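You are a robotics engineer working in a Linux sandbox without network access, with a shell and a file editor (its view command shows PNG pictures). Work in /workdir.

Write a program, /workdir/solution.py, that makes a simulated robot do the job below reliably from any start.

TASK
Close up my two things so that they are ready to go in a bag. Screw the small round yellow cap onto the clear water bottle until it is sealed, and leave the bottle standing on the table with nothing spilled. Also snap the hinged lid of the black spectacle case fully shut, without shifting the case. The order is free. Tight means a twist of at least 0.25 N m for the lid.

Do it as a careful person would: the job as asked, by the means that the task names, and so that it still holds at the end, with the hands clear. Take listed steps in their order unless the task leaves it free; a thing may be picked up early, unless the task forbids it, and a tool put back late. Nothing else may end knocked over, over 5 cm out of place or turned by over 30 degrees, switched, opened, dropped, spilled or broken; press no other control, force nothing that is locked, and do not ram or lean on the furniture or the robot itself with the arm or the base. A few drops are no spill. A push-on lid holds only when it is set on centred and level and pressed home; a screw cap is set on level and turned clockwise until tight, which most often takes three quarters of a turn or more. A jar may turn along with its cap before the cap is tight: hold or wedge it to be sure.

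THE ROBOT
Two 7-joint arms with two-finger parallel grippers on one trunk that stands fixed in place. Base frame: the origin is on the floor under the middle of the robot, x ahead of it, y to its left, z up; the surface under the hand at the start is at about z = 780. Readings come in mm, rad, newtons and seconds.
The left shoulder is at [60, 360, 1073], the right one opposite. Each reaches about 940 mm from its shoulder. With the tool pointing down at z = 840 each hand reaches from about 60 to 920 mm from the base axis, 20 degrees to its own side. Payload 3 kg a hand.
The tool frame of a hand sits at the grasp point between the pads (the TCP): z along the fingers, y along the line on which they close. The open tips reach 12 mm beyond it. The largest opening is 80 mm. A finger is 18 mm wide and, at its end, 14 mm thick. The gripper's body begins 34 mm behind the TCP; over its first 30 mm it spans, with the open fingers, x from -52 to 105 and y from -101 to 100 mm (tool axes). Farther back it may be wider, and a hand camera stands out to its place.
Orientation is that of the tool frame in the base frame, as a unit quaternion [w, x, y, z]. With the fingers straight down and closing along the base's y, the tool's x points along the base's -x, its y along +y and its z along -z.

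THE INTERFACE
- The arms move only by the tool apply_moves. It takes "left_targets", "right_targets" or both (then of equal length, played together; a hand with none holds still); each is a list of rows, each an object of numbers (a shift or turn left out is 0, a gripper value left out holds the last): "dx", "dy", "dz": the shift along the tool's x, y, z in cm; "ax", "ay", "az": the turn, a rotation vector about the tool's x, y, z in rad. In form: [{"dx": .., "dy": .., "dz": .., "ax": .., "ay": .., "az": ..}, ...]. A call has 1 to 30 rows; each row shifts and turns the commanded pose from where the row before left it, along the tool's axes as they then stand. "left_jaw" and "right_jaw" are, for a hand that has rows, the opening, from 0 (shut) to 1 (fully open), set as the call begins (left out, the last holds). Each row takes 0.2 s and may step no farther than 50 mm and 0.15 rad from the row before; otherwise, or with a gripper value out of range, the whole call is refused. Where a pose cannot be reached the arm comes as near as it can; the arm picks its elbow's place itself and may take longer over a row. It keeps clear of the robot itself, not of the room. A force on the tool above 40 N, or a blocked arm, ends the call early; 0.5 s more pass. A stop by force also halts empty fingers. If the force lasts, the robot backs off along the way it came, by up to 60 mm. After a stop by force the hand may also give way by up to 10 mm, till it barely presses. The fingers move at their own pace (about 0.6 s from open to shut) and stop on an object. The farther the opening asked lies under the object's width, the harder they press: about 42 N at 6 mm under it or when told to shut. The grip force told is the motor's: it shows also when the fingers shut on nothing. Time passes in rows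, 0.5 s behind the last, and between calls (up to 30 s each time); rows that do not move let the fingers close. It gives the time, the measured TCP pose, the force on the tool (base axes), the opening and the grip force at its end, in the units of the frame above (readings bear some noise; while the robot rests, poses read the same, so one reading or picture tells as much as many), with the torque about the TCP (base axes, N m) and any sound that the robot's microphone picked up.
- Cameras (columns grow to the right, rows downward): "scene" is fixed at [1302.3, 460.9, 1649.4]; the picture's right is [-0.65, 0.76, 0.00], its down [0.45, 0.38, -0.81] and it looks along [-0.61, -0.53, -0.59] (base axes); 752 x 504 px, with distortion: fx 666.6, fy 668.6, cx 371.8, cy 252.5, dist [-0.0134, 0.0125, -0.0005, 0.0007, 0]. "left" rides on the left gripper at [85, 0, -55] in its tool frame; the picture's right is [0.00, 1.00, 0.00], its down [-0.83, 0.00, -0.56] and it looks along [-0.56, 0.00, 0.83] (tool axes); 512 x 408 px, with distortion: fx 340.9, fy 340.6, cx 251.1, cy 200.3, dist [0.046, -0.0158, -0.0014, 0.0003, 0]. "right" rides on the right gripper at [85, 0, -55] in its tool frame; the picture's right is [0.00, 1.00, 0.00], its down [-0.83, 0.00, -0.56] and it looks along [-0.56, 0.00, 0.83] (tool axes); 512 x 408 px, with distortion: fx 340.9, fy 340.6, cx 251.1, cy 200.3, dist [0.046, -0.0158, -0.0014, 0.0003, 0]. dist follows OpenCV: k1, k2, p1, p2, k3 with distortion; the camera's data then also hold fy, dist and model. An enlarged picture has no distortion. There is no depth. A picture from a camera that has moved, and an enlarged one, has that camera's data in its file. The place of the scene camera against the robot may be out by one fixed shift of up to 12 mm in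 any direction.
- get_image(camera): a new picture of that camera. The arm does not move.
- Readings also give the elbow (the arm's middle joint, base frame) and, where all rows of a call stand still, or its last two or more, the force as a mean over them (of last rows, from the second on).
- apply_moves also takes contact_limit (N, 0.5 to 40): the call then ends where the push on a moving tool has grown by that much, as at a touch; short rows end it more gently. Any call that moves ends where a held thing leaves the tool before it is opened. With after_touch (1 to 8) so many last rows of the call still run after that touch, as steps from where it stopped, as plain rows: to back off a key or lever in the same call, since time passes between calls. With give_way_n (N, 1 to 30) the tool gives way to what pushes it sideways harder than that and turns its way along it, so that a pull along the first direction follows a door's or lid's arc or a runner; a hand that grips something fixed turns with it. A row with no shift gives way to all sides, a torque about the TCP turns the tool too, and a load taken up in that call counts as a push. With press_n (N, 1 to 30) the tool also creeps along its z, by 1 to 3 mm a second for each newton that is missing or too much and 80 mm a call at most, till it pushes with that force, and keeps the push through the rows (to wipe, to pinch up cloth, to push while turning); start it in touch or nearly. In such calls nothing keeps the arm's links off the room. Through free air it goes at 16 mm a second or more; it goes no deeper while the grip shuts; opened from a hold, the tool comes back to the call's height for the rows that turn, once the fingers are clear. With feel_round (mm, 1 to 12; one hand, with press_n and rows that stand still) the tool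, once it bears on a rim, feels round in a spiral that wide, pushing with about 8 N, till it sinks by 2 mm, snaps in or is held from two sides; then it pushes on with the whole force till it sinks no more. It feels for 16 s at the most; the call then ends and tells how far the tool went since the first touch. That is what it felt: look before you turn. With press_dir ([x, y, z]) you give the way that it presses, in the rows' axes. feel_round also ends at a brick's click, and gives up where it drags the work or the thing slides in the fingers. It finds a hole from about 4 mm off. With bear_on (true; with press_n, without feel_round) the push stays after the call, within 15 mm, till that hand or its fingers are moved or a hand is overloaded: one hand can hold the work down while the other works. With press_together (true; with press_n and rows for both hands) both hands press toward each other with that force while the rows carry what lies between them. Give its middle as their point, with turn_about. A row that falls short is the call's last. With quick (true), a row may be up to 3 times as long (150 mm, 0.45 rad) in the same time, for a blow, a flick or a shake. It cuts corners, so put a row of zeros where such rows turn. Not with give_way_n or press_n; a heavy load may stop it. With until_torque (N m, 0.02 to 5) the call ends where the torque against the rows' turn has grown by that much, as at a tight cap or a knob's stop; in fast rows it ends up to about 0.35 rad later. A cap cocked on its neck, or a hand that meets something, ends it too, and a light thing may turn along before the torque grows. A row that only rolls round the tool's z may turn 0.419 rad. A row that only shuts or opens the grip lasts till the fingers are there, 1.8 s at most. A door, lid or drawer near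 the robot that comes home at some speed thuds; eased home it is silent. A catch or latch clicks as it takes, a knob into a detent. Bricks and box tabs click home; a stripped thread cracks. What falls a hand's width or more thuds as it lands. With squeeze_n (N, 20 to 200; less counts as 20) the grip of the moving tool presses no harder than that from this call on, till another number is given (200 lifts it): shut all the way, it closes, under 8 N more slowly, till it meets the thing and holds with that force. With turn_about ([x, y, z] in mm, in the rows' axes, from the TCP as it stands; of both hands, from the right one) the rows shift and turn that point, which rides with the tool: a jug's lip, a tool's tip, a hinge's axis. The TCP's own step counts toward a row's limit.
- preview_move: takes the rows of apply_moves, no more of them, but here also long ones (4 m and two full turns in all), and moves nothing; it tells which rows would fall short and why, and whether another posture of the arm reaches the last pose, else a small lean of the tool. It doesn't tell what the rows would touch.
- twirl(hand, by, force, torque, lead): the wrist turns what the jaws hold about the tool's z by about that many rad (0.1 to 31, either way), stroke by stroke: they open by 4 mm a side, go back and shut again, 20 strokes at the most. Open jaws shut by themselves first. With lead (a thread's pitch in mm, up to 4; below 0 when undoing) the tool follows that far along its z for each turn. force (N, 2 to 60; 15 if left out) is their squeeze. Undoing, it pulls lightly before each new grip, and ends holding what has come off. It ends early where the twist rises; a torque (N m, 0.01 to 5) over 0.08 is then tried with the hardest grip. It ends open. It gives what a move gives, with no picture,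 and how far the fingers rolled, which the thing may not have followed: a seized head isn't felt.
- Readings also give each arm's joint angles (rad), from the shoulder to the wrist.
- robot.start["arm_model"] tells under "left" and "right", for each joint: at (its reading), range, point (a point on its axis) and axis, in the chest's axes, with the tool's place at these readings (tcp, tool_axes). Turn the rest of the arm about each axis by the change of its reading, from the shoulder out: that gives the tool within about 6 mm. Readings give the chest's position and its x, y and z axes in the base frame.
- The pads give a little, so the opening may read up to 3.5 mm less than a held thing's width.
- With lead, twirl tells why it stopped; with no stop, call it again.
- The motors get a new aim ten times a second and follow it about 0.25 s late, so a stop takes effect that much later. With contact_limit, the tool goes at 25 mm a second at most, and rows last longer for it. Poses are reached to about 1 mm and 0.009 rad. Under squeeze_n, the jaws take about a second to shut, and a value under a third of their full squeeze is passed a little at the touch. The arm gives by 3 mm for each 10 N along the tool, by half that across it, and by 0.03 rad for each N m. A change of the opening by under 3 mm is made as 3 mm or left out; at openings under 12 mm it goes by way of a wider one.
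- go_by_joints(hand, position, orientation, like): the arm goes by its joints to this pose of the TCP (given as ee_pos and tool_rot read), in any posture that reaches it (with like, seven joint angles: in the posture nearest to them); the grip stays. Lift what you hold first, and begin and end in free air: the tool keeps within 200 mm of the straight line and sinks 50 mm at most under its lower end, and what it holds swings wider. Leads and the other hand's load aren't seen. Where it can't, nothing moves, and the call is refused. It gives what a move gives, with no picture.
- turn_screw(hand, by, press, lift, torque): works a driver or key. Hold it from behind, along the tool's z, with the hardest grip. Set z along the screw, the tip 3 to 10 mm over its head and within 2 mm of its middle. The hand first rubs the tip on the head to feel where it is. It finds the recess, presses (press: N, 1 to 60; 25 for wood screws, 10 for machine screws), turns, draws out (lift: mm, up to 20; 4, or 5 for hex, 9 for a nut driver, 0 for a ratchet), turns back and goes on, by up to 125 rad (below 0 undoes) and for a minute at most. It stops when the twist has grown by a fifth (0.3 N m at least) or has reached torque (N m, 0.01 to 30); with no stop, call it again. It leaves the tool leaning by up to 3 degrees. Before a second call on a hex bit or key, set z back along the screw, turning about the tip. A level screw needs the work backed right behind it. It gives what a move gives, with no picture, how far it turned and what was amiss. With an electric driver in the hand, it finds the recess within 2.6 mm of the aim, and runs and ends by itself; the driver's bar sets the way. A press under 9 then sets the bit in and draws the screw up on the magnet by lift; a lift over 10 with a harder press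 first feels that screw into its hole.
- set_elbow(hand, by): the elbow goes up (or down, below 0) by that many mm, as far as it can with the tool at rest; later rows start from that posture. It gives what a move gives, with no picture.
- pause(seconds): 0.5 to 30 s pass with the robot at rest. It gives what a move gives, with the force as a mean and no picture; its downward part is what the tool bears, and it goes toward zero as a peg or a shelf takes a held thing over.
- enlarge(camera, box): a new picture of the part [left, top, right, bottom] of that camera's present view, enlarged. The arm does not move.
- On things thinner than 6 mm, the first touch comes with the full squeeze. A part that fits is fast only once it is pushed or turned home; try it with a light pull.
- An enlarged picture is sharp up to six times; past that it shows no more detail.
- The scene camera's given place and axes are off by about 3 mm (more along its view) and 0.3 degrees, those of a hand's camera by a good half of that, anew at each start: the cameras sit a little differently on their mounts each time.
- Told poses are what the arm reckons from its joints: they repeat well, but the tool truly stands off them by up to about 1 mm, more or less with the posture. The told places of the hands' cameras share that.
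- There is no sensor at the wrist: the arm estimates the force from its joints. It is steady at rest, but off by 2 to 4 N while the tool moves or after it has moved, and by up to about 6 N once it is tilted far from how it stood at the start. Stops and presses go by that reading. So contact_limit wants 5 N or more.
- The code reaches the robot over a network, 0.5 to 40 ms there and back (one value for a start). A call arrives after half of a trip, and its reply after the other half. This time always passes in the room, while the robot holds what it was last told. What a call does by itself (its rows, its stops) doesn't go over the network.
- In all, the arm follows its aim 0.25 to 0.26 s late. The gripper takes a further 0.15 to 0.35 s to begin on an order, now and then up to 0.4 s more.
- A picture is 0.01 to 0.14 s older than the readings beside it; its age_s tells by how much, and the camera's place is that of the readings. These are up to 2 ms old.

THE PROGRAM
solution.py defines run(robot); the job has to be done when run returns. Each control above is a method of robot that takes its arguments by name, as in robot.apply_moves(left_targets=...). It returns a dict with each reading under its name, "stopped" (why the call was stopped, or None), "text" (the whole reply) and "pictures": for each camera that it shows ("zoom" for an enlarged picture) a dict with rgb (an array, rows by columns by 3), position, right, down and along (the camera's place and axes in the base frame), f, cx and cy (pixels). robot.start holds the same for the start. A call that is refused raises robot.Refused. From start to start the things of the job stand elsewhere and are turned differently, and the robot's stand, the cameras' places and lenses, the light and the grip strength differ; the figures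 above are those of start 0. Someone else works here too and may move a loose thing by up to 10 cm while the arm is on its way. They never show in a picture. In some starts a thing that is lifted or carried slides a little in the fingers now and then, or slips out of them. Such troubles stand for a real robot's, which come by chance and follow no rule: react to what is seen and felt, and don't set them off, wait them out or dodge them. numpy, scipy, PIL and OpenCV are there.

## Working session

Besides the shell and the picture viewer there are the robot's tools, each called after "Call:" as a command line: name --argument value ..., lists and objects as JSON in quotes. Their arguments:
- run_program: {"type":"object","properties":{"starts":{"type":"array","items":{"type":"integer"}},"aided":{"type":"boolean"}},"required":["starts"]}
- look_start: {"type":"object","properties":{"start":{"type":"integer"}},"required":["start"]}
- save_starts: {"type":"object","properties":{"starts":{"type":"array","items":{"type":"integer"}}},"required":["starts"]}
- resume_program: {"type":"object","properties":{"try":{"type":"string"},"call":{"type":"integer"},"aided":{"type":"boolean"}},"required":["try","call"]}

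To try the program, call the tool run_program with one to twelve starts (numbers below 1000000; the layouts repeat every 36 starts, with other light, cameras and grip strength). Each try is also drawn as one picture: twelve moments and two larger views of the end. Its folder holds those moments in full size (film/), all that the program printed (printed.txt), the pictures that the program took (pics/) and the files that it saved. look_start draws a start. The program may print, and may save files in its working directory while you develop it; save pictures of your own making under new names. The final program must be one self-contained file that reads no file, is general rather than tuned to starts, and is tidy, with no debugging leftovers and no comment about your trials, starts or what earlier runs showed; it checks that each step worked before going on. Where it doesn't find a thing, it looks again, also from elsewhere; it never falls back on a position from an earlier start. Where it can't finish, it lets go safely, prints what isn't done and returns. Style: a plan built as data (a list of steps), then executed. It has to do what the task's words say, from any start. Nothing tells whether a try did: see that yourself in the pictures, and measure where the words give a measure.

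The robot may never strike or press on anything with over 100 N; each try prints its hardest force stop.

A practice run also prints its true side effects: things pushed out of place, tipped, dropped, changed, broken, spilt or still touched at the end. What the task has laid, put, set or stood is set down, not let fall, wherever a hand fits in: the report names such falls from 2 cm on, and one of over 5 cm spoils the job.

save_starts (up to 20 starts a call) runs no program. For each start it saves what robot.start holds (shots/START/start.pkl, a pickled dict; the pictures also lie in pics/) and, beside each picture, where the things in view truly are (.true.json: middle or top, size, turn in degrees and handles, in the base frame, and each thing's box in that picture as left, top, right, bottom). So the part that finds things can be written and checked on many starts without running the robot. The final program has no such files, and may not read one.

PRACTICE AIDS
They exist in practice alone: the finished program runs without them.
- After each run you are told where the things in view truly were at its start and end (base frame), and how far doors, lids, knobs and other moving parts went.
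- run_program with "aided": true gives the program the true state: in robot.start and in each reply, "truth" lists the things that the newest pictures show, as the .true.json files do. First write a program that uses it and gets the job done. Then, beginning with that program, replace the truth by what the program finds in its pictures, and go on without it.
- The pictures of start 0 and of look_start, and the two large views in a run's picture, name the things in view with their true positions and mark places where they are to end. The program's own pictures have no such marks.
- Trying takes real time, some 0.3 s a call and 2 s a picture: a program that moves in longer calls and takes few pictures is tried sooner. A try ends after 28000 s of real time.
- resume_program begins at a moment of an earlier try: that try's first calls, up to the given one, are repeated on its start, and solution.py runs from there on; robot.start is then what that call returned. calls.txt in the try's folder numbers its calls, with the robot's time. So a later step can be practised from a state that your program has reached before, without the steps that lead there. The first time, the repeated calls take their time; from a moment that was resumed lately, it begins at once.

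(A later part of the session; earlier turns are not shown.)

```bash
cd /workdir; cat src/c_kin.py src/d_vision.py
```

```text
# ---------------------------------------------------------------- kinematics

class Arm:
    """Kinematics of one arm, and a set of balls that encloses it."""

    def __init__(self, side, start):
        model = start["arm_model"][side]
        self.low, self.high = np.array(model["range"], float).T
        points = np.array(model["point"], float) + start["chest position"]
        axes = np.array([unit(a) for a in model["axis"]])
        tcp = np.array(model["tcp"], float) + start["chest position"]
        frame = Rotation.from_matrix(np.array(model["tool_axes"]).T).as_matrix()
        for j, reading in enumerate(model["at"]):       # turn back to all-zero readings
            back, about = rot(-reading * axes[j]), points[j].copy()
            points[j + 1:] = (points[j + 1:] - about) @ back.T + about
            axes[j + 1:] = axes[j + 1:] @ back.T
            tcp, frame = back @ (tcp - about) + about, back @ frame
        self.points, self.axes, self.tcp, self.frame = points, axes, tcp, frame
        self.shoulder = points[0]
        self.skew = np.array([np.cross(np.eye(3), a) for a in axes])
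        self.skew2 = self.skew @ self.skew
        links, hand = np.array(LINK_BALLS, float), np.array(HAND_BALLS, float)
        inward = np.array([1.0, -np.sign(self.shoulder[1]), 1.0])
        self.ball_link = [b[0] for b in LINK_BALLS] + [6] * len(hand)
        self.ball_at = np.vstack([links[:, 1:4] * inward + self.shoulder, hand[:, :3] @ frame.T + tcp])
        self.ball_radius = np.concatenate([links[:, 4], hand[:, 3]])

    def links(self, q):
        """Rotation and shift of each link, for joint angles of shape (n, 7)."""
        turn = np.eye(3) + np.sin(q)[..., None, None] * self.skew + (1 - np.cos(q))[..., None, None] * self.skew2
        shift = self.points - (turn @ self.points[..., None])[..., 0]
        for j in range(1, 7):
            shift[:, j] = (turn[:, j - 1] @ shift[:, j, :, None])[..., 0] + shift[:, j - 1]
            turn[:, j] = turn[:, j - 1] @ turn[:, j]
        return turn, shift

    def balls(self, q):
        turn, shift = self.links(q)
        return (turn[:, self.ball_link] @ self.ball_at[..., None])[..., 0] + shift[:, self.ball_link]

    def shapes(self, q):
        return [ball(*b) for b in zip(self.balls(q[None])[0], self.ball_radius)]

    def clearance(self, q, shapes):
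        """How far the arm keeps from the shapes and the table, for each posture."""
        centres = self.balls(q)
        gaps = np.minimum(distance_to(shapes, centres), centres[..., 2] - TABLE)
        return (gaps - self.ball_radius).min(axis=1)

    def solve(self, q, p, R, rounds):
        """Least-motion inverse kinematics from the postures q; also tells which arrive."""
        q = np.array(q, float)
        p, R = np.broadcast_to(p, (len(q), 3)), np.broadcast_to(R, (len(q), 3, 3))
        busy = np.arange(len(q))
        for _ in range(rounds):
            turn, shift = self.links(q[busy])
            at = turn[:, 6] @ self.tcp + shift[:, 6]
            twist = rotvec(R[busy] @ (turn[:, 6] @ self.frame).transpose(0, 2, 1))
            miss = np.concatenate([(p[busy] - at) / 300, twist], 1)
            size = np.linalg.norm(miss, axis=1)
            axes = (turn @ self.axes[..., None])[..., 0]
            points = (turn @ self.points[..., None])[..., 0] + shift
            J = np.concatenate([np.cross(axes, at[:, None] - points) / 300, axes], 2)
            damped = J.transpose(0, 2, 1) @ J + (1e-3 + 0.05 * size ** 2)[:, None, None] * np.eye(6)
            step = (J @ np.linalg.solve(damped, miss[..., None]))[..., 0]
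            q[busy] = np.clip(q[busy] + step, self.low + JOINT_MARGIN / 2, self.high - JOINT_MARGIN / 2)
            busy = busy[size > 3e-3]
            if not len(busy):
                break
        good = (self.slack(q) > JOINT_MARGIN) & (q[:, 3] > STRAIGHT_ELBOW)
        good[busy] = False
        return q, good

    def slack(self, q):
        return np.minimum(q - self.low, self.high - q).min(axis=1)


# A way for one hand: its cost and its poses, of which the first is in free air.
Route = namedtuple("Route", "cost poses")
Planned = namedtuple("Planned", "cost route posture final_posture")

# postures from which the search sets out: elbow up, in or out, with the wrist straight or turned over
UPRIGHT_SEEDS = [(0.3 - 0.7 * swing, 0.4, swing, 1.7, 0.0, 1.0, roll)
                 for swing in (-0.6, 0.0, 0.6) for roll in (-2.6, -0.8, 1.0)]
OVERTURNED_SEEDS = [(0.4 - 0.7 * swing, 0.5, swing, 2.0, wrist, 1.2, roll)
                    for swing in (-0.6, 0.0, 0.6) for wrist in (-2.1, 2.1) for roll in (-1.0, 0.3)]


def plan(arm, routes, shapes, seeds=UPRIGHT_SEEDS, now=None, least=6.0):
    """The best route and the posture to begin it in, or None. With now, the way there counts too."""
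    if not routes:
        return None
    ways = [r.poses[:1] + [m for a, b in zip(r.poses, r.poses[1:]) for m in between(a, b, 45, 0.4)] for r in routes]
    which = np.repeat(np.arange(len(routes)), len(seeds))
    q = first = np.tile(np.array(seeds, float), (len(routes), 1))
    gap, slack = np.full(len(q), 1e3), np.full(len(q), 1e3)
    for k in range(max(map(len, ways))):
        p, R = (np.array([way[min(k, len(way) - 1)][i] for way in ways])[which] for i in (0, 1))
        q, good = arm.solve(q, p, R, 12 if k else 40)
        first = first if k else q
        gap, slack = np.minimum(gap, arm.clearance(q, shapes)), np.minimum(slack, arm.slack(q))
        good &= gap > least
        if not good.any():
            return None
        which, q, first, gap, slack = (a[good] for a in (which, q, first, gap, slack))
    cost = (np.array([r.cost for r in routes])[which] + np.maximum(0, 40 - gap) / 12
            + 5 * np.maximum(0, 0.4 - slack) + 0.3 * np.abs(first[:, 2]))
    if now is not None:
        cost += 0.08 * np.abs(first - now).sum(axis=1)
    for i in np.argsort(cost)[:40]:
        if now is not None:
            on_the_way = arm.clearance(np.linspace(now, first[i], 16), shapes)
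            if on_the_way.min() < min(25.0, on_the_way[0] - 3, on_the_way[-1] - 3):
                continue
        return Planned(cost[i], routes[which[i]], first[i], q[i])
    return None


# ---------------------------------------------------------------- pictures

WOOD = np.array([165.0, 112.0, 72.0], np.float32)       # every picture is balanced to this desk colour
DESK_X, DESK_Y = (340.0, 1100.0), (-620.0, 620.0)       # the part of the desk that is searched


def ramp(values, zero, one):
    return np.clip((values - zero) / (one - zero), 0, 1)


def white_balance(picture):
    """Gains that bring the desk's wood in this picture to WOOD."""
    rgb = picture["rgb"].reshape(-1, 3).astype(np.float32) + 1
    r, g, b = rgb.T
    woody = (r > 1.15 * g) & (r < 2 * g) & (g > 1.15 * b) & (g < 2.3 * b) & (r > 60)
    return WOOD / np.median(rgb[woody], axis=0) if woody.mean() > 0.03 else np.ones(3, np.float32)


def desk_grid(cell, height):
    x, y = np.meshgrid(np.arange(*DESK_X, cell), np.arange(*DESK_Y, cell), indexing="ij")
    return np.stack([x, y, np.full_like(x, height)], axis=-1)


class View:
    """A picture, its camera, and maps of what its pixels look like."""

    def __init__(self, picture, gains, shift=0.0, screens=()):
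        self.position = np.array(picture["position"], float) + shift
        self.axes = np.array([picture[k] for k in ("right", "down", "along")], float)
        self.focal = np.array([picture["f"], picture.get("fy", picture["f"])], float)
        self.centre = np.array([picture["cx"], picture["cy"]], float)
        self.distortion = picture.get("dist")
        self.rgb = cv2.GaussianBlur(picture["rgb"].astype(np.float32), (0, 0), 0.6) * gains.astype(np.float32)
        self.clear = np.ones(self.rgb.shape[:2], np.float32)        # 0 where the robot is in the way
        self.clear = self.without(screens).clear
        r, g, b = np.moveaxis(self.rgb, -1, 0)
        total = r + g + b + 20
        wood_hue = (WOOD[1] - WOOD[2]) / (WOOD[0] - WOOD[2])
        warmth, light = (r - b) / (r + b + 12), total / (WOOD.sum() + 20)
        off_wood = np.linalg.norm(self.rgb / total[..., None] - WOOD / (WOOD.sum() + 20), axis=2)
        self.maps = {
            "yellow": ramp((g - b - wood_hue * (r - b) - 3 * np.maximum(0, g - r)) / total, 0.01, 0.11),
            "black": ramp(np.abs(warmth), 0.34, 0.14) * ramp(light, 1.05, 0.75),
            "pale": np.maximum(ramp(warmth, 0.25, 0.12) * ramp(light, 0.8, 1.1), ramp((g - r) / total, 0.02, 0.08)),
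            "wood": ramp(off_wood, 0.085, 0.06) * ramp(light, 0.58, 0.68),
        }

    def without(self, solids):
        """The same view with what these convex solids cover left out."""
        view = copy.copy(self)
        view.clear = self.clear.copy()
        for corners in solids:
            if self.depth(corners).min() > 15:
                cv2.fillConvexPoly(view.clear, np.round(self.hull(corners)).astype(np.int32), 0)
        return view

    def depth(self, points):
        return (points - self.position) @ self.axes[2]

    def scale(self, place):
        """Pixels to a mm at this place."""
        return self.focal[0] / max(self.depth(place), 20.0)

    def project(self, points):
        local = (points - self.position) @ self.axes.T
        xy = local[..., :2] / np.maximum(local[..., 2:], 1.0)
        if self.distortion is not None:
            k1, k2, p1, p2, k3 = self.distortion
            x, y = np.clip(xy[..., 0], -1, 1), np.clip(xy[..., 1], -1, 1)
            r2 = x * x + y * y
            radial = r2 * (k1 + r2 * (k2 + r2 * k3))
            xy = xy + np.stack([x * radial + 2 * p1 * x * y + p2 * (r2 + 2 * x * x),
                                y * radial + 2 * p2 * x * y + p1 * (r2 + 2 * y * y)], axis=-1)
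        return np.clip(xy * self.focal + self.centre, -5000, 5000)

    def on_level(self, pixel, height):
        """About where a pixel's ray meets a level plane."""
        ray = np.append((pixel - self.centre) / self.focal, 1) @ self.axes
        return self.position + ray * (height - self.position[2]) / min(ray[2], -0.05)

    def hull(self, points):
        return cv2.convexHull(self.project(points).astype(np.float32))[:, 0].astype(float)

    @staticmethod
    def sample(image, pixels):
        """The image at pixels of shape (rows, columns, 2); zero outside it."""
        return cv2.remap(image, pixels.astype(np.float32), None, cv2.INTER_LINEAR)

    def at(self, image, points):
        """One of the view's maps where these points appear."""
        return self.sample(image, self.project(points)[None])[0]

    def shows(self, points):
        """The share of these points that nothing hides and that lie in the picture."""
        return float(self.at(self.clear, points).mean())


def finger_screens(pose, width):
    """The corners of the four convex pieces that enclose a hand's fingers."""
    sections = [(13, -1, 16), (-10, -1, 17), (-40, 6, 36)]      # z, and from where to where outside the gap
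    return [np.array([pose[0] + pose[1] @ [x, side * (width / 2 + y), z]
                      for z, *span in pair for y in span for x in (-10, 10)])
            for side in (1, -1) for pair in zip(sections, sections[1:])]


def mount_error(view, pose, width):
    """How far a hand's camera sits off its told place, in the tool frame: seen from the seams of its pads."""
    seam = np.vstack([np.linspace(a, b, 6) for a, b in PAD_SEAMS]) + [0, width / 2, 0]
    sides = np.array([np.vstack([(seam + [0, across, 0]) * [1, side, 1] for side in (1, -1)]) for across in (0.6, -0.6)])
    light = np.log(cv2.GaussianBlur(view.rgb.sum(axis=2), (0, 0), 1.5) + 30)
    error = np.zeros(3)
    for step in (1.0, 0.15):
        tries = error + step * np.mgrid[-8:9, -8:9, -8:9].reshape(3, -1).T
        pale, dark = (view.sample(light, view.project(pose[0] + (points - tries[:, None]) @ pose[1].T)) for points in sides)
        error = tries[np.argmax((pale - dark).mean(axis=1) - (pale - dark).std(axis=1) / 2)]
    return error


# ---------------------------------------------------------------- fitting outlines to pictures

def circle(radius, height, count=24):
    turn = np.linspace(0, 2 * math.pi, count, endpoint=False)
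    return np.stack([radius * np.cos(turn), radius * np.sin(turn), np.full(count, height)], axis=1)


def drum(radius, height):
    return np.vstack([circle(radius, 0), circle(radius, height)])


def half_case():
    """Points on one half of the case as (towards the hinge, along it, over the rim), from the hinge."""
    turn = (np.arange(20) // 5 + np.arange(20) % 5 / 4) * math.pi / 2
    corner = np.sign(np.stack([np.cos(turn[2::5]), np.sin(turn[2::5])], 1)).repeat(5, axis=0)
    rim = corner * (np.array([CASE_WIDTH, CASE_LENGTH]) / 2 - CASE_CORNER)
    outward = np.stack([np.cos(turn), np.sin(turn)], 1)
    return np.vstack([np.column_stack([rim + (CASE_CORNER - inset) * outward - [HINGE_BACK, 0], np.full(20, over)])
                      for inset, over in CASE_PROFILE])


CAP_POINTS = np.vstack([drum(CAP_RADIUS, CAP_HEIGHT - CAP_BEVEL), circle(CAP_RADIUS - CAP_BEVEL, CAP_HEIGHT)])
RING_POINTS = drum(RING_RADIUS, RING_TOP - RING_FOOT)
HALF_CASE = half_case()
GLOBE = np.vstack([circle(math.cos(a), math.sin(a), 10) for a in np.linspace(-1.3, 1.3, 5)])


def case_solids(values):
    case = Case(*values)
    return [case.hinge + HALF_CASE * [1, 1, -1] @ case.axes.T, case.hinge + HALF_CASE @ case.lid_axes().T]


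def bottle_solids(xy):
    body = np.vstack([drum(BOTTLE_RADIUS + 3, 140), circle(RING_RADIUS + 4, MOUTH - TABLE)])
    return [body + point(xy, TABLE)]


def outline(view, solids, count=64):
    """Points round the joint outline of convex solids, with their outward normals and spacing."""
    hulls = [view.hull(points) for points in solids]
    sides = [np.roll(hull, -1, axis=0) - hull for hull in hulls]
    lengths = [np.linalg.norm(side, axis=1) + 1e-9 for side in sides]
    normals = [side[:, ::-1] * [1, -1] / length[:, None] for side, length in zip(sides, lengths)]
    parts = []
    for i, (hull, side, length) in enumerate(zip(hulls, sides, lengths)):
        ends = np.cumsum(length)
        along = (np.arange(count) + 0.5) * ends[-1] / count
        k = np.searchsorted(ends, along)
        at = hull[k] + side[k] * (1 - (ends[k] - along) / length[k])[:, None]
        share = np.ones(count)
        for j in range(len(hulls)):
            if j != i:
                share *= ramp((at @ normals[j].T - (hulls[j] * normals[j]).sum(1)).max(axis=1), 0, 3)
        parts.append((at, normals[i][k], share * ends[-1] / count))
    return [np.concatenate(column) for column in zip(*parts)]


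# What is fitted: its colour, its solids for given values, what change of each value counts as a mm,
# which side of the outline is used (1 the camera's, -1 the far one, 0 all), and the least quality.
Model = namedtuple("Model", "colour solids units side least")
Sighting = namedtuple("Sighting", "values quality seen")

CASE = Model("black", case_solids, (1, 1, 0.8 * DEG, 0.8 * DEG), 0, 0.6)
LYING_CAP = Model("yellow", lambda xy: [CAP_POINTS + point(xy, TABLE)], (1, 1), 0, 0.87)
RING = Model("yellow", lambda xy: [RING_POINTS + point(xy, RING_FOOT)], (1, 1), 1, 0.75)


def edge_evidence(view, model, values, reach):
    """For each point of the outline: how the colour falls across it, and its share, in view or not."""
    solids = model.solids(values)
    at, normal, length = outline(view, solids)
    if model.side:
        top, foot = view.project(solids[0].mean(axis=0) + [UP, -UP])
        length = length * ramp(model.side * normal @ (foot - top) / (np.linalg.norm(foot - top) + 1e-9), -0.3, -0.1)
    offsets = np.array([-1, -0.5, -0.2, 0.2, 0.5, 1])[:, None, None]
    pixels = at + offsets * max(reach * view.scale(solids[0][0]), 2.0) * normal
    across = view.sample(view.maps[model.colour], pixels)
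    return across[:3] - across[:2:-1], length * view.sample(view.clear, pixels).min(axis=0) / (length.sum() + 1e-9)


def fit(views, model, start, reaches):
    """Moves a model until its outline lies on the edge of its colour, searching ever less widely.

    The quality is the share of the visible outline that is a true edge.
    """
    values, units = np.array(start, float), np.array(model.units, float)
    for reach in reaches:
        def loss(change):
            evidence = (edge_evidence(view, model, values + change * units, reach) for view in views)
            return -sum(falls.mean(axis=0) @ shares for falls, shares in evidence)
        simplex = np.vstack([np.zeros(len(values)), 0.7 * reach * np.eye(len(values))])
        best = minimize(loss, simplex[0], method="Nelder-Mead",
                        options=dict(initial_simplex=simplex, xatol=0.04 * reach, fatol=1, maxfev=220))
        values = values + best.x * units
    evidence = [edge_evidence(view, model, values, reaches[-1]) for view in views]
    good = sum(shares @ (falls.max(axis=0) > 0.3) for falls, shares in evidence)
    seen = [shares.sum() for _, shares in evidence]
    return Sighting(values, good / max(sum(seen), 1e-6), max(seen))


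# ---------------------------------------------------------------- where the things may be

def yellow_spots(view, height, inner, count):
    """Places where a level disc or ring of the cap's size at this height looks yellow, and its rim doesn't."""
    grid = desk_grid(2.0, height)
    yellow = view.sample(view.maps["yellow"] * view.clear, view.project(grid))
    radius = 2 * np.hypot(*np.mgrid[-18:19, -18:19])
    spot, rim = (radius >= inner) & (radius <= CAP_RADIUS + 1), (radius >= 26) & (radius <= 34)
    score = cv2.filter2D(yellow, -1, spot / spot.sum() - rim / rim.sum())
    rows, columns = np.nonzero((score >= cv2.dilate(score, np.ones((13, 13)))) & (score > 0.04))
    return [grid[rows[i], columns[i], :2] for i in np.argsort(-score[rows, columns])[:count]]


def yellow_top(view, xy, height):
    """The yellow share of the place where a cap's top would be."""
    disc = np.vstack([circle(radius, 0) for radius in (4, 8, 12)]) + point(xy, height)
    clear = view.at(view.clear, disc)
    return float(clear @ (view.at(view.maps["yellow"], disc) > 0.15) / max(clear.sum(), 1))


def bottle_body(views, xy):
    """How far the views agree that the bottle's pale body stands there; black things may hide it."""
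    body = np.vstack([circle(18, z) for z in np.linspace(20, 120, 6)]) + point(xy, TABLE)
    shares = [(view.at(view.maps["pale"] * view.clear, body).mean(),
               view.at((1 - view.maps["black"] * (1 - view.maps["pale"])) * view.clear, body).mean()) for view in views]
    return min([pale / shown for pale, shown in shares if shown > 0.3], default=0.0)


def case_guesses(view):
    """Poses of the case whose outline best covers a black patch in the picture."""
    black = cv2.morphologyEx((view.maps["black"] * view.clear > 0.5).astype(np.uint8), cv2.MORPH_CLOSE, np.ones((3, 3)))
    count, labels, stats, centres = cv2.connectedComponentsWithStats(cv2.morphologyEx(black, cv2.MORPH_OPEN, np.ones((7, 7))))
    ranked = []
    for patch in range(1, count):
        middle = view.on_level(centres[patch], TABLE + 35)
        area = stats[patch, cv2.CC_STAT_AREA] / view.scale(middle) ** 2 / (CASE_LENGTH * CASE_WIDTH)
        if not (0.4 < area < 3 and DESK_X[0] < middle[0] < DESK_X[1] and DESK_Y[0] < middle[1] < DESK_Y[1]):
            continue
        for yaw in range(-180, 180, 20):
            for angle in (0, 50, 100):
                case = Case(middle[0], middle[1], yaw * DEG, angle * DEG)
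                for _ in range(3):
                    drawn, tried = np.zeros_like(black), case
                    for points in case_solids(case):
                        cv2.fillConvexPoly(drawn, np.round(view.hull(points)).astype(np.int32), 1)
                    drawn[view.clear == 0] = 0
                    m = cv2.moments(drawn, True)
                    off = middle - view.on_level(np.array([m["m10"], m["m01"]]) / max(m["m00"], 1), TABLE + 35)
                    case = case._replace(x=case.x + off[0], y=case.y + off[1])
                shared = np.count_nonzero(labels[drawn > 0] == patch)
                ranked.append((shared / (m["m00"] + stats[patch, cv2.CC_STAT_AREA] - shared), tried))
    return [case for overlap, case in sorted(ranked, reverse=True)[:4] if overlap > 0.55]


def sag(view, points, place):
    """How far the lower edge of a held yellow thing hangs under that place, or None if it isn't seen."""
    found = fit([view], Model("yellow", lambda drop: [points + place - drop[0] * UP], (1,), 1, 0), [0.0], (6, 2, 1))
    return found.values[0] if found.quality > 0.6 else None


def find_case(views, last):
    """The case, near where it was last seen or else anywhere."""
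    fits = [fit(views, CASE, last, (9, 3))] if last else []
    if not fits or fits[0].quality < 0.85:
        fits += [fit(views, CASE, guess, (9, 3)) for view in views for guess in case_guesses(view)]
    fits = [found for found in fits if found.quality > CASE.least and found.seen > 0.6]
    return Case(*max(fits, key=lambda found: found.quality).values) if fits else None


class Eyes:
    """The two hand cameras."""

    def __init__(self, robot, hands):
        self.robot, self.hands = robot, hands
        self.gains, self.mounts = {}, {}
        for hand in hands:
            picture = robot.start["pictures"][hand.side]
            self.gains[hand] = white_balance(picture)
            self.mounts[hand] = mount_error(View(picture, self.gains[hand]), hand.pose, hand.width)

    def develop(self, hand, picture):
        screens = finger_screens(hand.pose, hand.width)
        for other in self.hands:
            if other is not hand and other.pose[0][2] > RING_FOOT:
                screens += finger_screens(other.pose, other.width)
                screens += [b.centre + b.radius * GLOBE for b in other.arm.shapes(other.posture)]
        view = View(picture, self.gains[hand], hand.pose[1] @ self.mounts[hand], screens)
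        view.hand = hand
        return view

    def look(self, hand):
        return self.develop(hand, self.robot.get_image(camera=hand.side)["pictures"][hand.side])

    def closer(self, view, place):
        """An enlarged picture round the place."""
        size = np.array(view.clear.shape[::-1])
        half = size / 2 * np.clip(70 * view.scale(place) / size[1], 1 / 6, 1)
        middle = np.clip(view.project(place), half, size - half)
        box = np.concatenate([middle - half, middle + half]).round().tolist()
        return self.develop(view.hand, self.robot.enlarge(camera=view.hand.side, box=box)["pictures"]["zoom"])

    def confirm(self, views, model, guesses, screens=()):
        """Yields the likeliest guesses that hold in an enlarged picture, each with that picture."""
        rough = [fit([view.without(screens)], model, guess, (5, 2)) for view, guess in guesses]
        tried = []
        for xy, quality, seen in sorted(rough, key=lambda found: -found.quality * min(found.seen, 0.7)):
            if quality < 0.5 or seen < 0.25 or len(tried) == 4 or any(apart(xy, other) < 12 for other in tried):
                continue
            tried.append(xy)
            points = model.solids(xy)[0]
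            for view in sorted(views, key=lambda view: -view.scale(points[0]) * view.without(screens).shows(points) ** 2):
                if view.without(screens).shows(points) > 0.25:
                    close = self.closer(view, points.mean(axis=0)).without(screens)
                    found = fit([close], model, xy, (5, 2, 1))
                    if found.quality > model.least and found.seen > 0.25:
                        yield found.values, close

    def find_cap(self, views, screens):
        """Where the cap lies on the desk."""
        guesses = [(view, xy) for view in views for xy in yellow_spots(view.without(screens), TABLE + CAP_HEIGHT / 2, 0, 4)]
        for xy, close in self.confirm(views, LYING_CAP, guesses, screens):
            if yellow_top(close, xy, TABLE + CAP_HEIGHT) > 0.6:
                return xy
        return None

    def find_bottle(self, views, last):
        """Where the bottle stands, and the height of the cap's lower edge if that is on it."""
        def sightings():
            if last is not None:
                yield from self.confirm(views, RING, [(view, last) for view in views])
            yield from self.confirm(views, RING, [
                (view, xy) for view in views for height, inner in ((RING_TOP - 2, 13), (MOUTH - 5, 0))
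                for xy in yellow_spots(view, height, inner, 12) if bottle_body(views, xy) > 0.55])
        for xy, close in sightings():
            if yellow_top(close, xy, CAP_TIGHT + CAP_HEIGHT + 1) < 0.65:
                return xy, None
            cap = Model("yellow", lambda z: [CAP_POINTS + point(xy, z[0])], (1,), -1, 0.6)
            found = fit([close], cap, [CAP_SEATED], (6, 2, 1))
            if found.quality > cap.least:
                return xy, found.values[0]
        return None, None
```

```bash
cd /workdir; cat src/e_motion.py src/f_routes.py
```

```text
# ---------------------------------------------------------------- the hands

class Hand:
    """One arm of the robot: its readings, the pose it was last told, and its moves."""

    def __init__(self, side, robot, readings):
        self.side, self.robot, self.readings = side, robot, readings
        self.arm = Arm(side, robot.start)
        self.aim = self.pose
        self.heard = ""

    def read(self, name):
        return np.array(self.readings[f"{self.side}_{name}"], float)

    @property
    def pose(self):
        return self.read("ee_pos"), Rotation.from_quat(np.roll(self.read("tool_rot"), -1)).as_matrix()

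    @property
    def posture(self):
        return self.read("joint angles")

    @property
    def width(self):
        return float(self.read("width"))

    @property
    def downward(self):
        """Straight down, in the tool's axes."""
        return (-UP @ self.aim[1]).tolist()

    def call(self, name, **arguments):
        try:
            reply = getattr(self.robot, name)(**arguments)
        except self.robot.Refused as refusal:
            raise Setback(f"{name} was refused: {refusal}") from refusal
        self.readings.update(reply)
        self.heard += "".join(line for line in reply["text"].splitlines() if "heard" in line)
        return reply

    def play(self, rows, **options):
        reply = self.call("apply_moves", **{f"{self.side}_targets": rows}, **options)
        if reply["stopped"] or "press_n" in options:
            self.aim = self.pose
        return reply["stopped"]

    def attempt(self, poses, step=35.0, turn=0.12, **options):
        """Goes through the poses in straight lines; returns why it was stopped, if it was."""
        way = [self.aim]
        for pose in poses:
            way += between(way[-1], pose, step, turn)
        for i in range(0, len(way) - 1, 30):
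            part = way[i:i + 31]
            rows = [dict(zip(("dx", "dy", "dz", "ax", "ay", "az"),
                             map(float, [*(a[1].T @ (b[0] - a[0]) / 10), *rotvec(a[1].T @ b[1])])))
                    for a, b in zip(part, part[1:])]
            self.aim = part[-1]
            stopped = self.play(rows, **options)
            if stopped:
                return stopped
        return None

    def move(self, poses, **options):
        stopped = self.attempt(poses, **options)
        if not stopped and np.linalg.norm(self.pose[0] - self.aim[0]) > 7:
            self.aim, stopped = self.pose, "it fell short"
        if stopped:
            raise Setback(f"the {self.side} hand was stopped: {stopped}")

    def open(self, width=FULL_OPENING):
        self.play([{}], **{f"{self.side}_jaw": width / FULL_OPENING})

    def grip(self, force, width=0.0):
        """Closes towards that width with no more than that force; returns the width it comes to."""
        self.play([{}], **{f"{self.side}_jaw": width / FULL_OPENING}, squeeze_n=force)
        return self.width

    def swing(self, pose, posture):
        """Goes by the joints, through free air."""
        quaternion = np.roll(Rotation.from_matrix(pose[1]).as_quat(), 1)
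        reply = self.call("go_by_joints", hand=self.side, position=pose[0].tolist(),
                          orientation=quaternion.tolist(), like=posture.tolist())
        self.aim = self.pose
        if reply["stopped"]:
            raise Setback(f"the {self.side} arm was stopped: {reply['stopped']}")

    def twirl(self, by, twist):
        """Screws on what lies between the fingers; tells whether the twist rose to that many N m."""
        self.play([{}], squeeze_n=200)
        reply = self.call("twirl", hand=self.side, by=by, force=20, torque=twist, lead=CAP_PITCH)
        self.aim = self.pose
        return "torque asked for" in reply["text"]


# ---------------------------------------------------------------- routes: the ways to do each thing

BACK_OFF = 55.0                             # how far a hand comes and goes along its fingers
NECK_GRIP, CAPPED_GRIP = RING_TOP, RING_TOP + 6       # heights at which the bottle is carried
CARRY_LIFT, CARRY_STRETCH, CARRY_REACH = 8.0, 32.0, 925.0
BODY_GRIP, BODY_SHORT = TABLE + 97, 5.0     # height of the hold on the bottle, and TCP short of its axis
TIP_OVER_TABLE = 2.2
SCREW_GRIP = 13.6                           # the TCP over the lower edge of the cap that it turns
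LID_LOW = 66 * DEG                          # from here on the lid can be pressed down from above


def way_in(pose):
    return [raised(backed(pose, BACK_OFF)), backed(pose, BACK_OFF), pose]


def way_out(pose):
    return way_in(pose)[1::-1]


def tip_depth(R):
    """How far the fingertips reach below the TCP."""
    return FINGERTIP * -R[2, 2] + FINGER_HALF_WIDTH * abs(R[2, 0])


def leaning_tools(arm, place, tilts, turns):
    """(cost, rotation) of tools that close level: upright all round, or leaning away from the shoulder."""
    out = bearing(arm.shoulder, place)
    tools = [(abs(turn) / 200, tool(out + turn * DEG)) for turn in range(-180, 180, 30)]
    for tilt in tilts:
        tools += [(0.3 + tilt / 15 + abs(turn) / 60 + roll / 4, tool(out + turn * DEG, tilt * DEG, roll))
                  for turn in turns for roll in (0.0, math.pi)]
    return tools


def carry_routes(arm, path, height):
    """Onto the bottle's neck, along the path just off the table without turning it, down, and away."""
    routes = []
    for cost, R in leaning_tools(arm, path[0], (10, 20, 30, 38, 46), (-30, 0, 30)):
        put = (point(path[-1], height), R)
        carry = [(point(xy, height + CARRY_LIFT), R) for xy in path]
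        routes.append(Route(cost, [*way_in((point(path[0], height), R)), *carry, put, *way_out(put)]))
    return routes


def cap_grip(cap, R):
    """Astride the cap, with the fingertips just off the table."""
    return point(cap - 0.5 * FINGERTIP * R[:2, 2], TABLE + TIP_OVER_TABLE + tip_depth(R)), R


def cap_routes(arm, cap, bottle):
    """Onto the cap, back up, and over to above the bottle's mouth with the cap kept level."""
    routes = []
    turn = rot((bearing(arm.shoulder, bottle) - bearing(arm.shoulder, cap)) * UP)
    for cost, R in leaning_tools(arm, cap, (6, 12, 20, 28, 36), (-45, -20, 0, 20, 45)):
        grip = cap_grip(cap, R)
        place, turned = cap_grip(bottle, turn @ R)
        over = (place + (MOUTH + 15 - TABLE) * UP, turned)
        routes.append(Route(cost, [*way_in(grip), *way_out(grip), raised(over), over]))
    return routes


def hold_grip(bottle, R):
    return backed((point(bottle, BODY_GRIP), R), BODY_SHORT)


def hold_route(bottle, R):
    """Down beside the bottle and up to it; its last part, where the hand closes in, isn't listed."""
    grip = hold_grip(bottle, R)
    return Route(0.0, [*way_in(grip)[:2], backed(grip, 25)])


HOLD_TOOLS = [tool(yaw * DEG, math.pi / 2, math.pi) for yaw in range(-120, 31, 15)]     # level, camera on top


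def screw_route(arm, bottle):
    """Upright onto the seated cap, with room to turn both ways."""
    out = bearing(arm.shoulder, bottle)
    turns = [(point(bottle, CAP_SEATED + SCREW_GRIP), tool(out + turn * DEG)) for turn in (45, -45, 45, 135)]
    return Route(0.0, way_in(turns[0]) + turns[1:])


def swing_route(case, goal, roll, along, lead):
    """Astride the lid's wall, round its hinge to the goal, and off it. Far out, the hand leads the lid a little."""
    side = np.array([[0, 0, 1], [roll, 0, 0], [0, roll, 0]], float)
    stages = [Case(*values) for values in np.linspace(case._replace(angle=case.angle - lead), goal, 10)]
    arc = [(stage.on_lid(*LID_PINCH, along), stage.lid_axes(stage.angle - LID_PINCH_SLOPE) @ side) for stage in stages]
    wall = case.on_lid(*LID_PINCH, along)
    grip = (point((wall + arc[0][0]) / 2, wall[2]), arc[0][1])
    cost = lead / (3 * DEG) + abs(along) / 40 + max(0.0, goal.angle - 54 * DEG) / (6 * DEG)
    return Route(cost, [*way_in(grip), *arc, *way_out(arc[-1])])


def swing_routes(case, place):
    """Ways to bring the lid low and leave the case at this place."""
    goals = [Case(place.x, place.y, case.yaw, min(case.angle, end * DEG)) for end in (54, 60)]
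    return [swing_route(case, goal, roll, along, lead * DEG) for goal in goals for roll in (1, -1)
            for along in (0, 25, -25) for lead in (0, 3, 6, 9, 12, 16, 22, 30) if case.angle - lead * DEG >= goal.angle]


def press_routes(arm, case):
    """Shut fingertips on the lid's crest, round the hinge with it all the way down."""
    tools = [(0.0, tool(case.yaw + turn * DEG)) for turn in (90, -90)]
    tools += [(1 + cost, R) for cost, R in leaning_tools(arm, case, (8, 16, 24, 32), (0,))]
    tips = [case.on_lid(*LID_CREST, angle=angle) + (2 + 4.5 * angle) * case.axes[:, 0]
            for angle in np.linspace(case.angle + 6 * DEG, 0, 14)]
    routes = []
    for cost, R in tools:
        arc = [(point(tip - FINGERTIP * R[:, 2], tip[2] + tip_depth(R)), R) for tip in tips]
        routes.append(Route(cost, [*way_in(arc[0]), *arc[1:]]))
    return routes


# ---------------------------------------------------------------- the desk top

class DeskTop:
    """A map of the bare wood, on which the bottle may stand or be carried."""

    CELL = 4.0

    def __init__(self):
        self.grid = desk_grid(self.CELL, TABLE)
        self.bare, self.covered = np.zeros((2, *self.grid.shape[:2]), bool)

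    def update(self, views, solids):
        """Takes over what the views show beside these solids."""
        shown, covered = np.zeros_like(self.bare), np.zeros_like(self.bare)
        for view in views:
            pixels = view.project(self.grid)
            clear = view.sample(cv2.erode(view.without(solids).clear, np.ones((7, 7))), pixels) > 0.9
            shown |= clear
            covered |= clear & (view.sample(view.maps["wood"], pixels) < 0.5)
        _, patches, stats, _ = cv2.connectedComponentsWithStats(covered.astype(np.uint8))
        covered &= stats[patches, cv2.CC_STAT_AREA] > 5
        self.bare, self.covered = np.where(shown, [~covered, covered], [self.bare, self.covered])

    def distance(self, xy):
        return np.hypot(self.grid[..., 0] - xy[0], self.grid[..., 1] - xy[1])

    def free(self, xy, radius):
        """Takes the desk under a thing of this radius as bare, and what the thing hides close by."""
        distance = self.distance(xy)
        self.bare |= (distance < radius + 12) | ((distance < 2.6 * radius) & ~self.covered)

    def clutter(self, xy):
        """Low shapes on what lies on the desk near this place."""
        covered = np.maximum.accumulate(self.bare, axis=0) & self.covered & (self.distance(xy) < 240)
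        return [ball(place, 26) for place in self.grid[::7, ::7][covered[::7, ::7]]]

    def room(self, shapes):
        """For each cell, how far it is from the desk's edge, from other things and from the shapes."""
        room = cv2.distanceTransform(np.pad(self.bare, 1).astype(np.uint8), cv2.DIST_L2, 5)[1:-1, 1:-1] * self.CELL
        return np.minimum.reduce([room] + [distance_to(shapes, self.grid + z * UP) for z in range(10, 130, 20)])

    def paths(self, start, room, allowed):
        """The cost of carrying the bottle to each cell, and a function that gives the path there."""
        cells = np.arange(room.size).reshape(room.shape)
        first = int(np.argmin(self.distance(start)))
        allowed = allowed & (room >= min(BOTTLE_RADIUS + 5, room.flat[first] - 1))
        toll = (1 + (np.maximum(0, BOTTLE_RADIUS + 35 - room) / 8) ** 2).ravel()
        edges = []
        for step in ((0, 1), (1, 0), (1, 1), (1, -1), (1, 2), (2, 1), (1, -2), (2, -1)):
            both = allowed & np.roll(allowed, step, (0, 1))
            a, b = cells[both], np.roll(cells, step, (0, 1))[both]
            edges.append((self.CELL * math.hypot(*step) * (toll[a] + toll[b]) / 2, a, b))
        weight, a, b = map(np.concatenate, zip(*edges))
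        cost, before = dijkstra(csr_matrix((weight, (a, b)), (room.size, room.size)), False, first, True)

        def path_to(cell):
            chain = [cell]
            while chain[-1] != first:
                chain.append(before[chain[-1]])
            places = np.vstack([start, self.grid.reshape(-1, 3)[chain[::-1], :2]])
            run = np.append(0, np.cumsum(np.linalg.norm(np.diff(places, axis=0), axis=1)))
            stops = np.linspace(0, run[-1], 1 + max(1, math.ceil(run[-1] / CARRY_STRETCH)))
            return list(np.column_stack([np.interp(stops, run, places[:, i]) for i in (0, 1)]))
        return cost.reshape(room.shape), path_to
```

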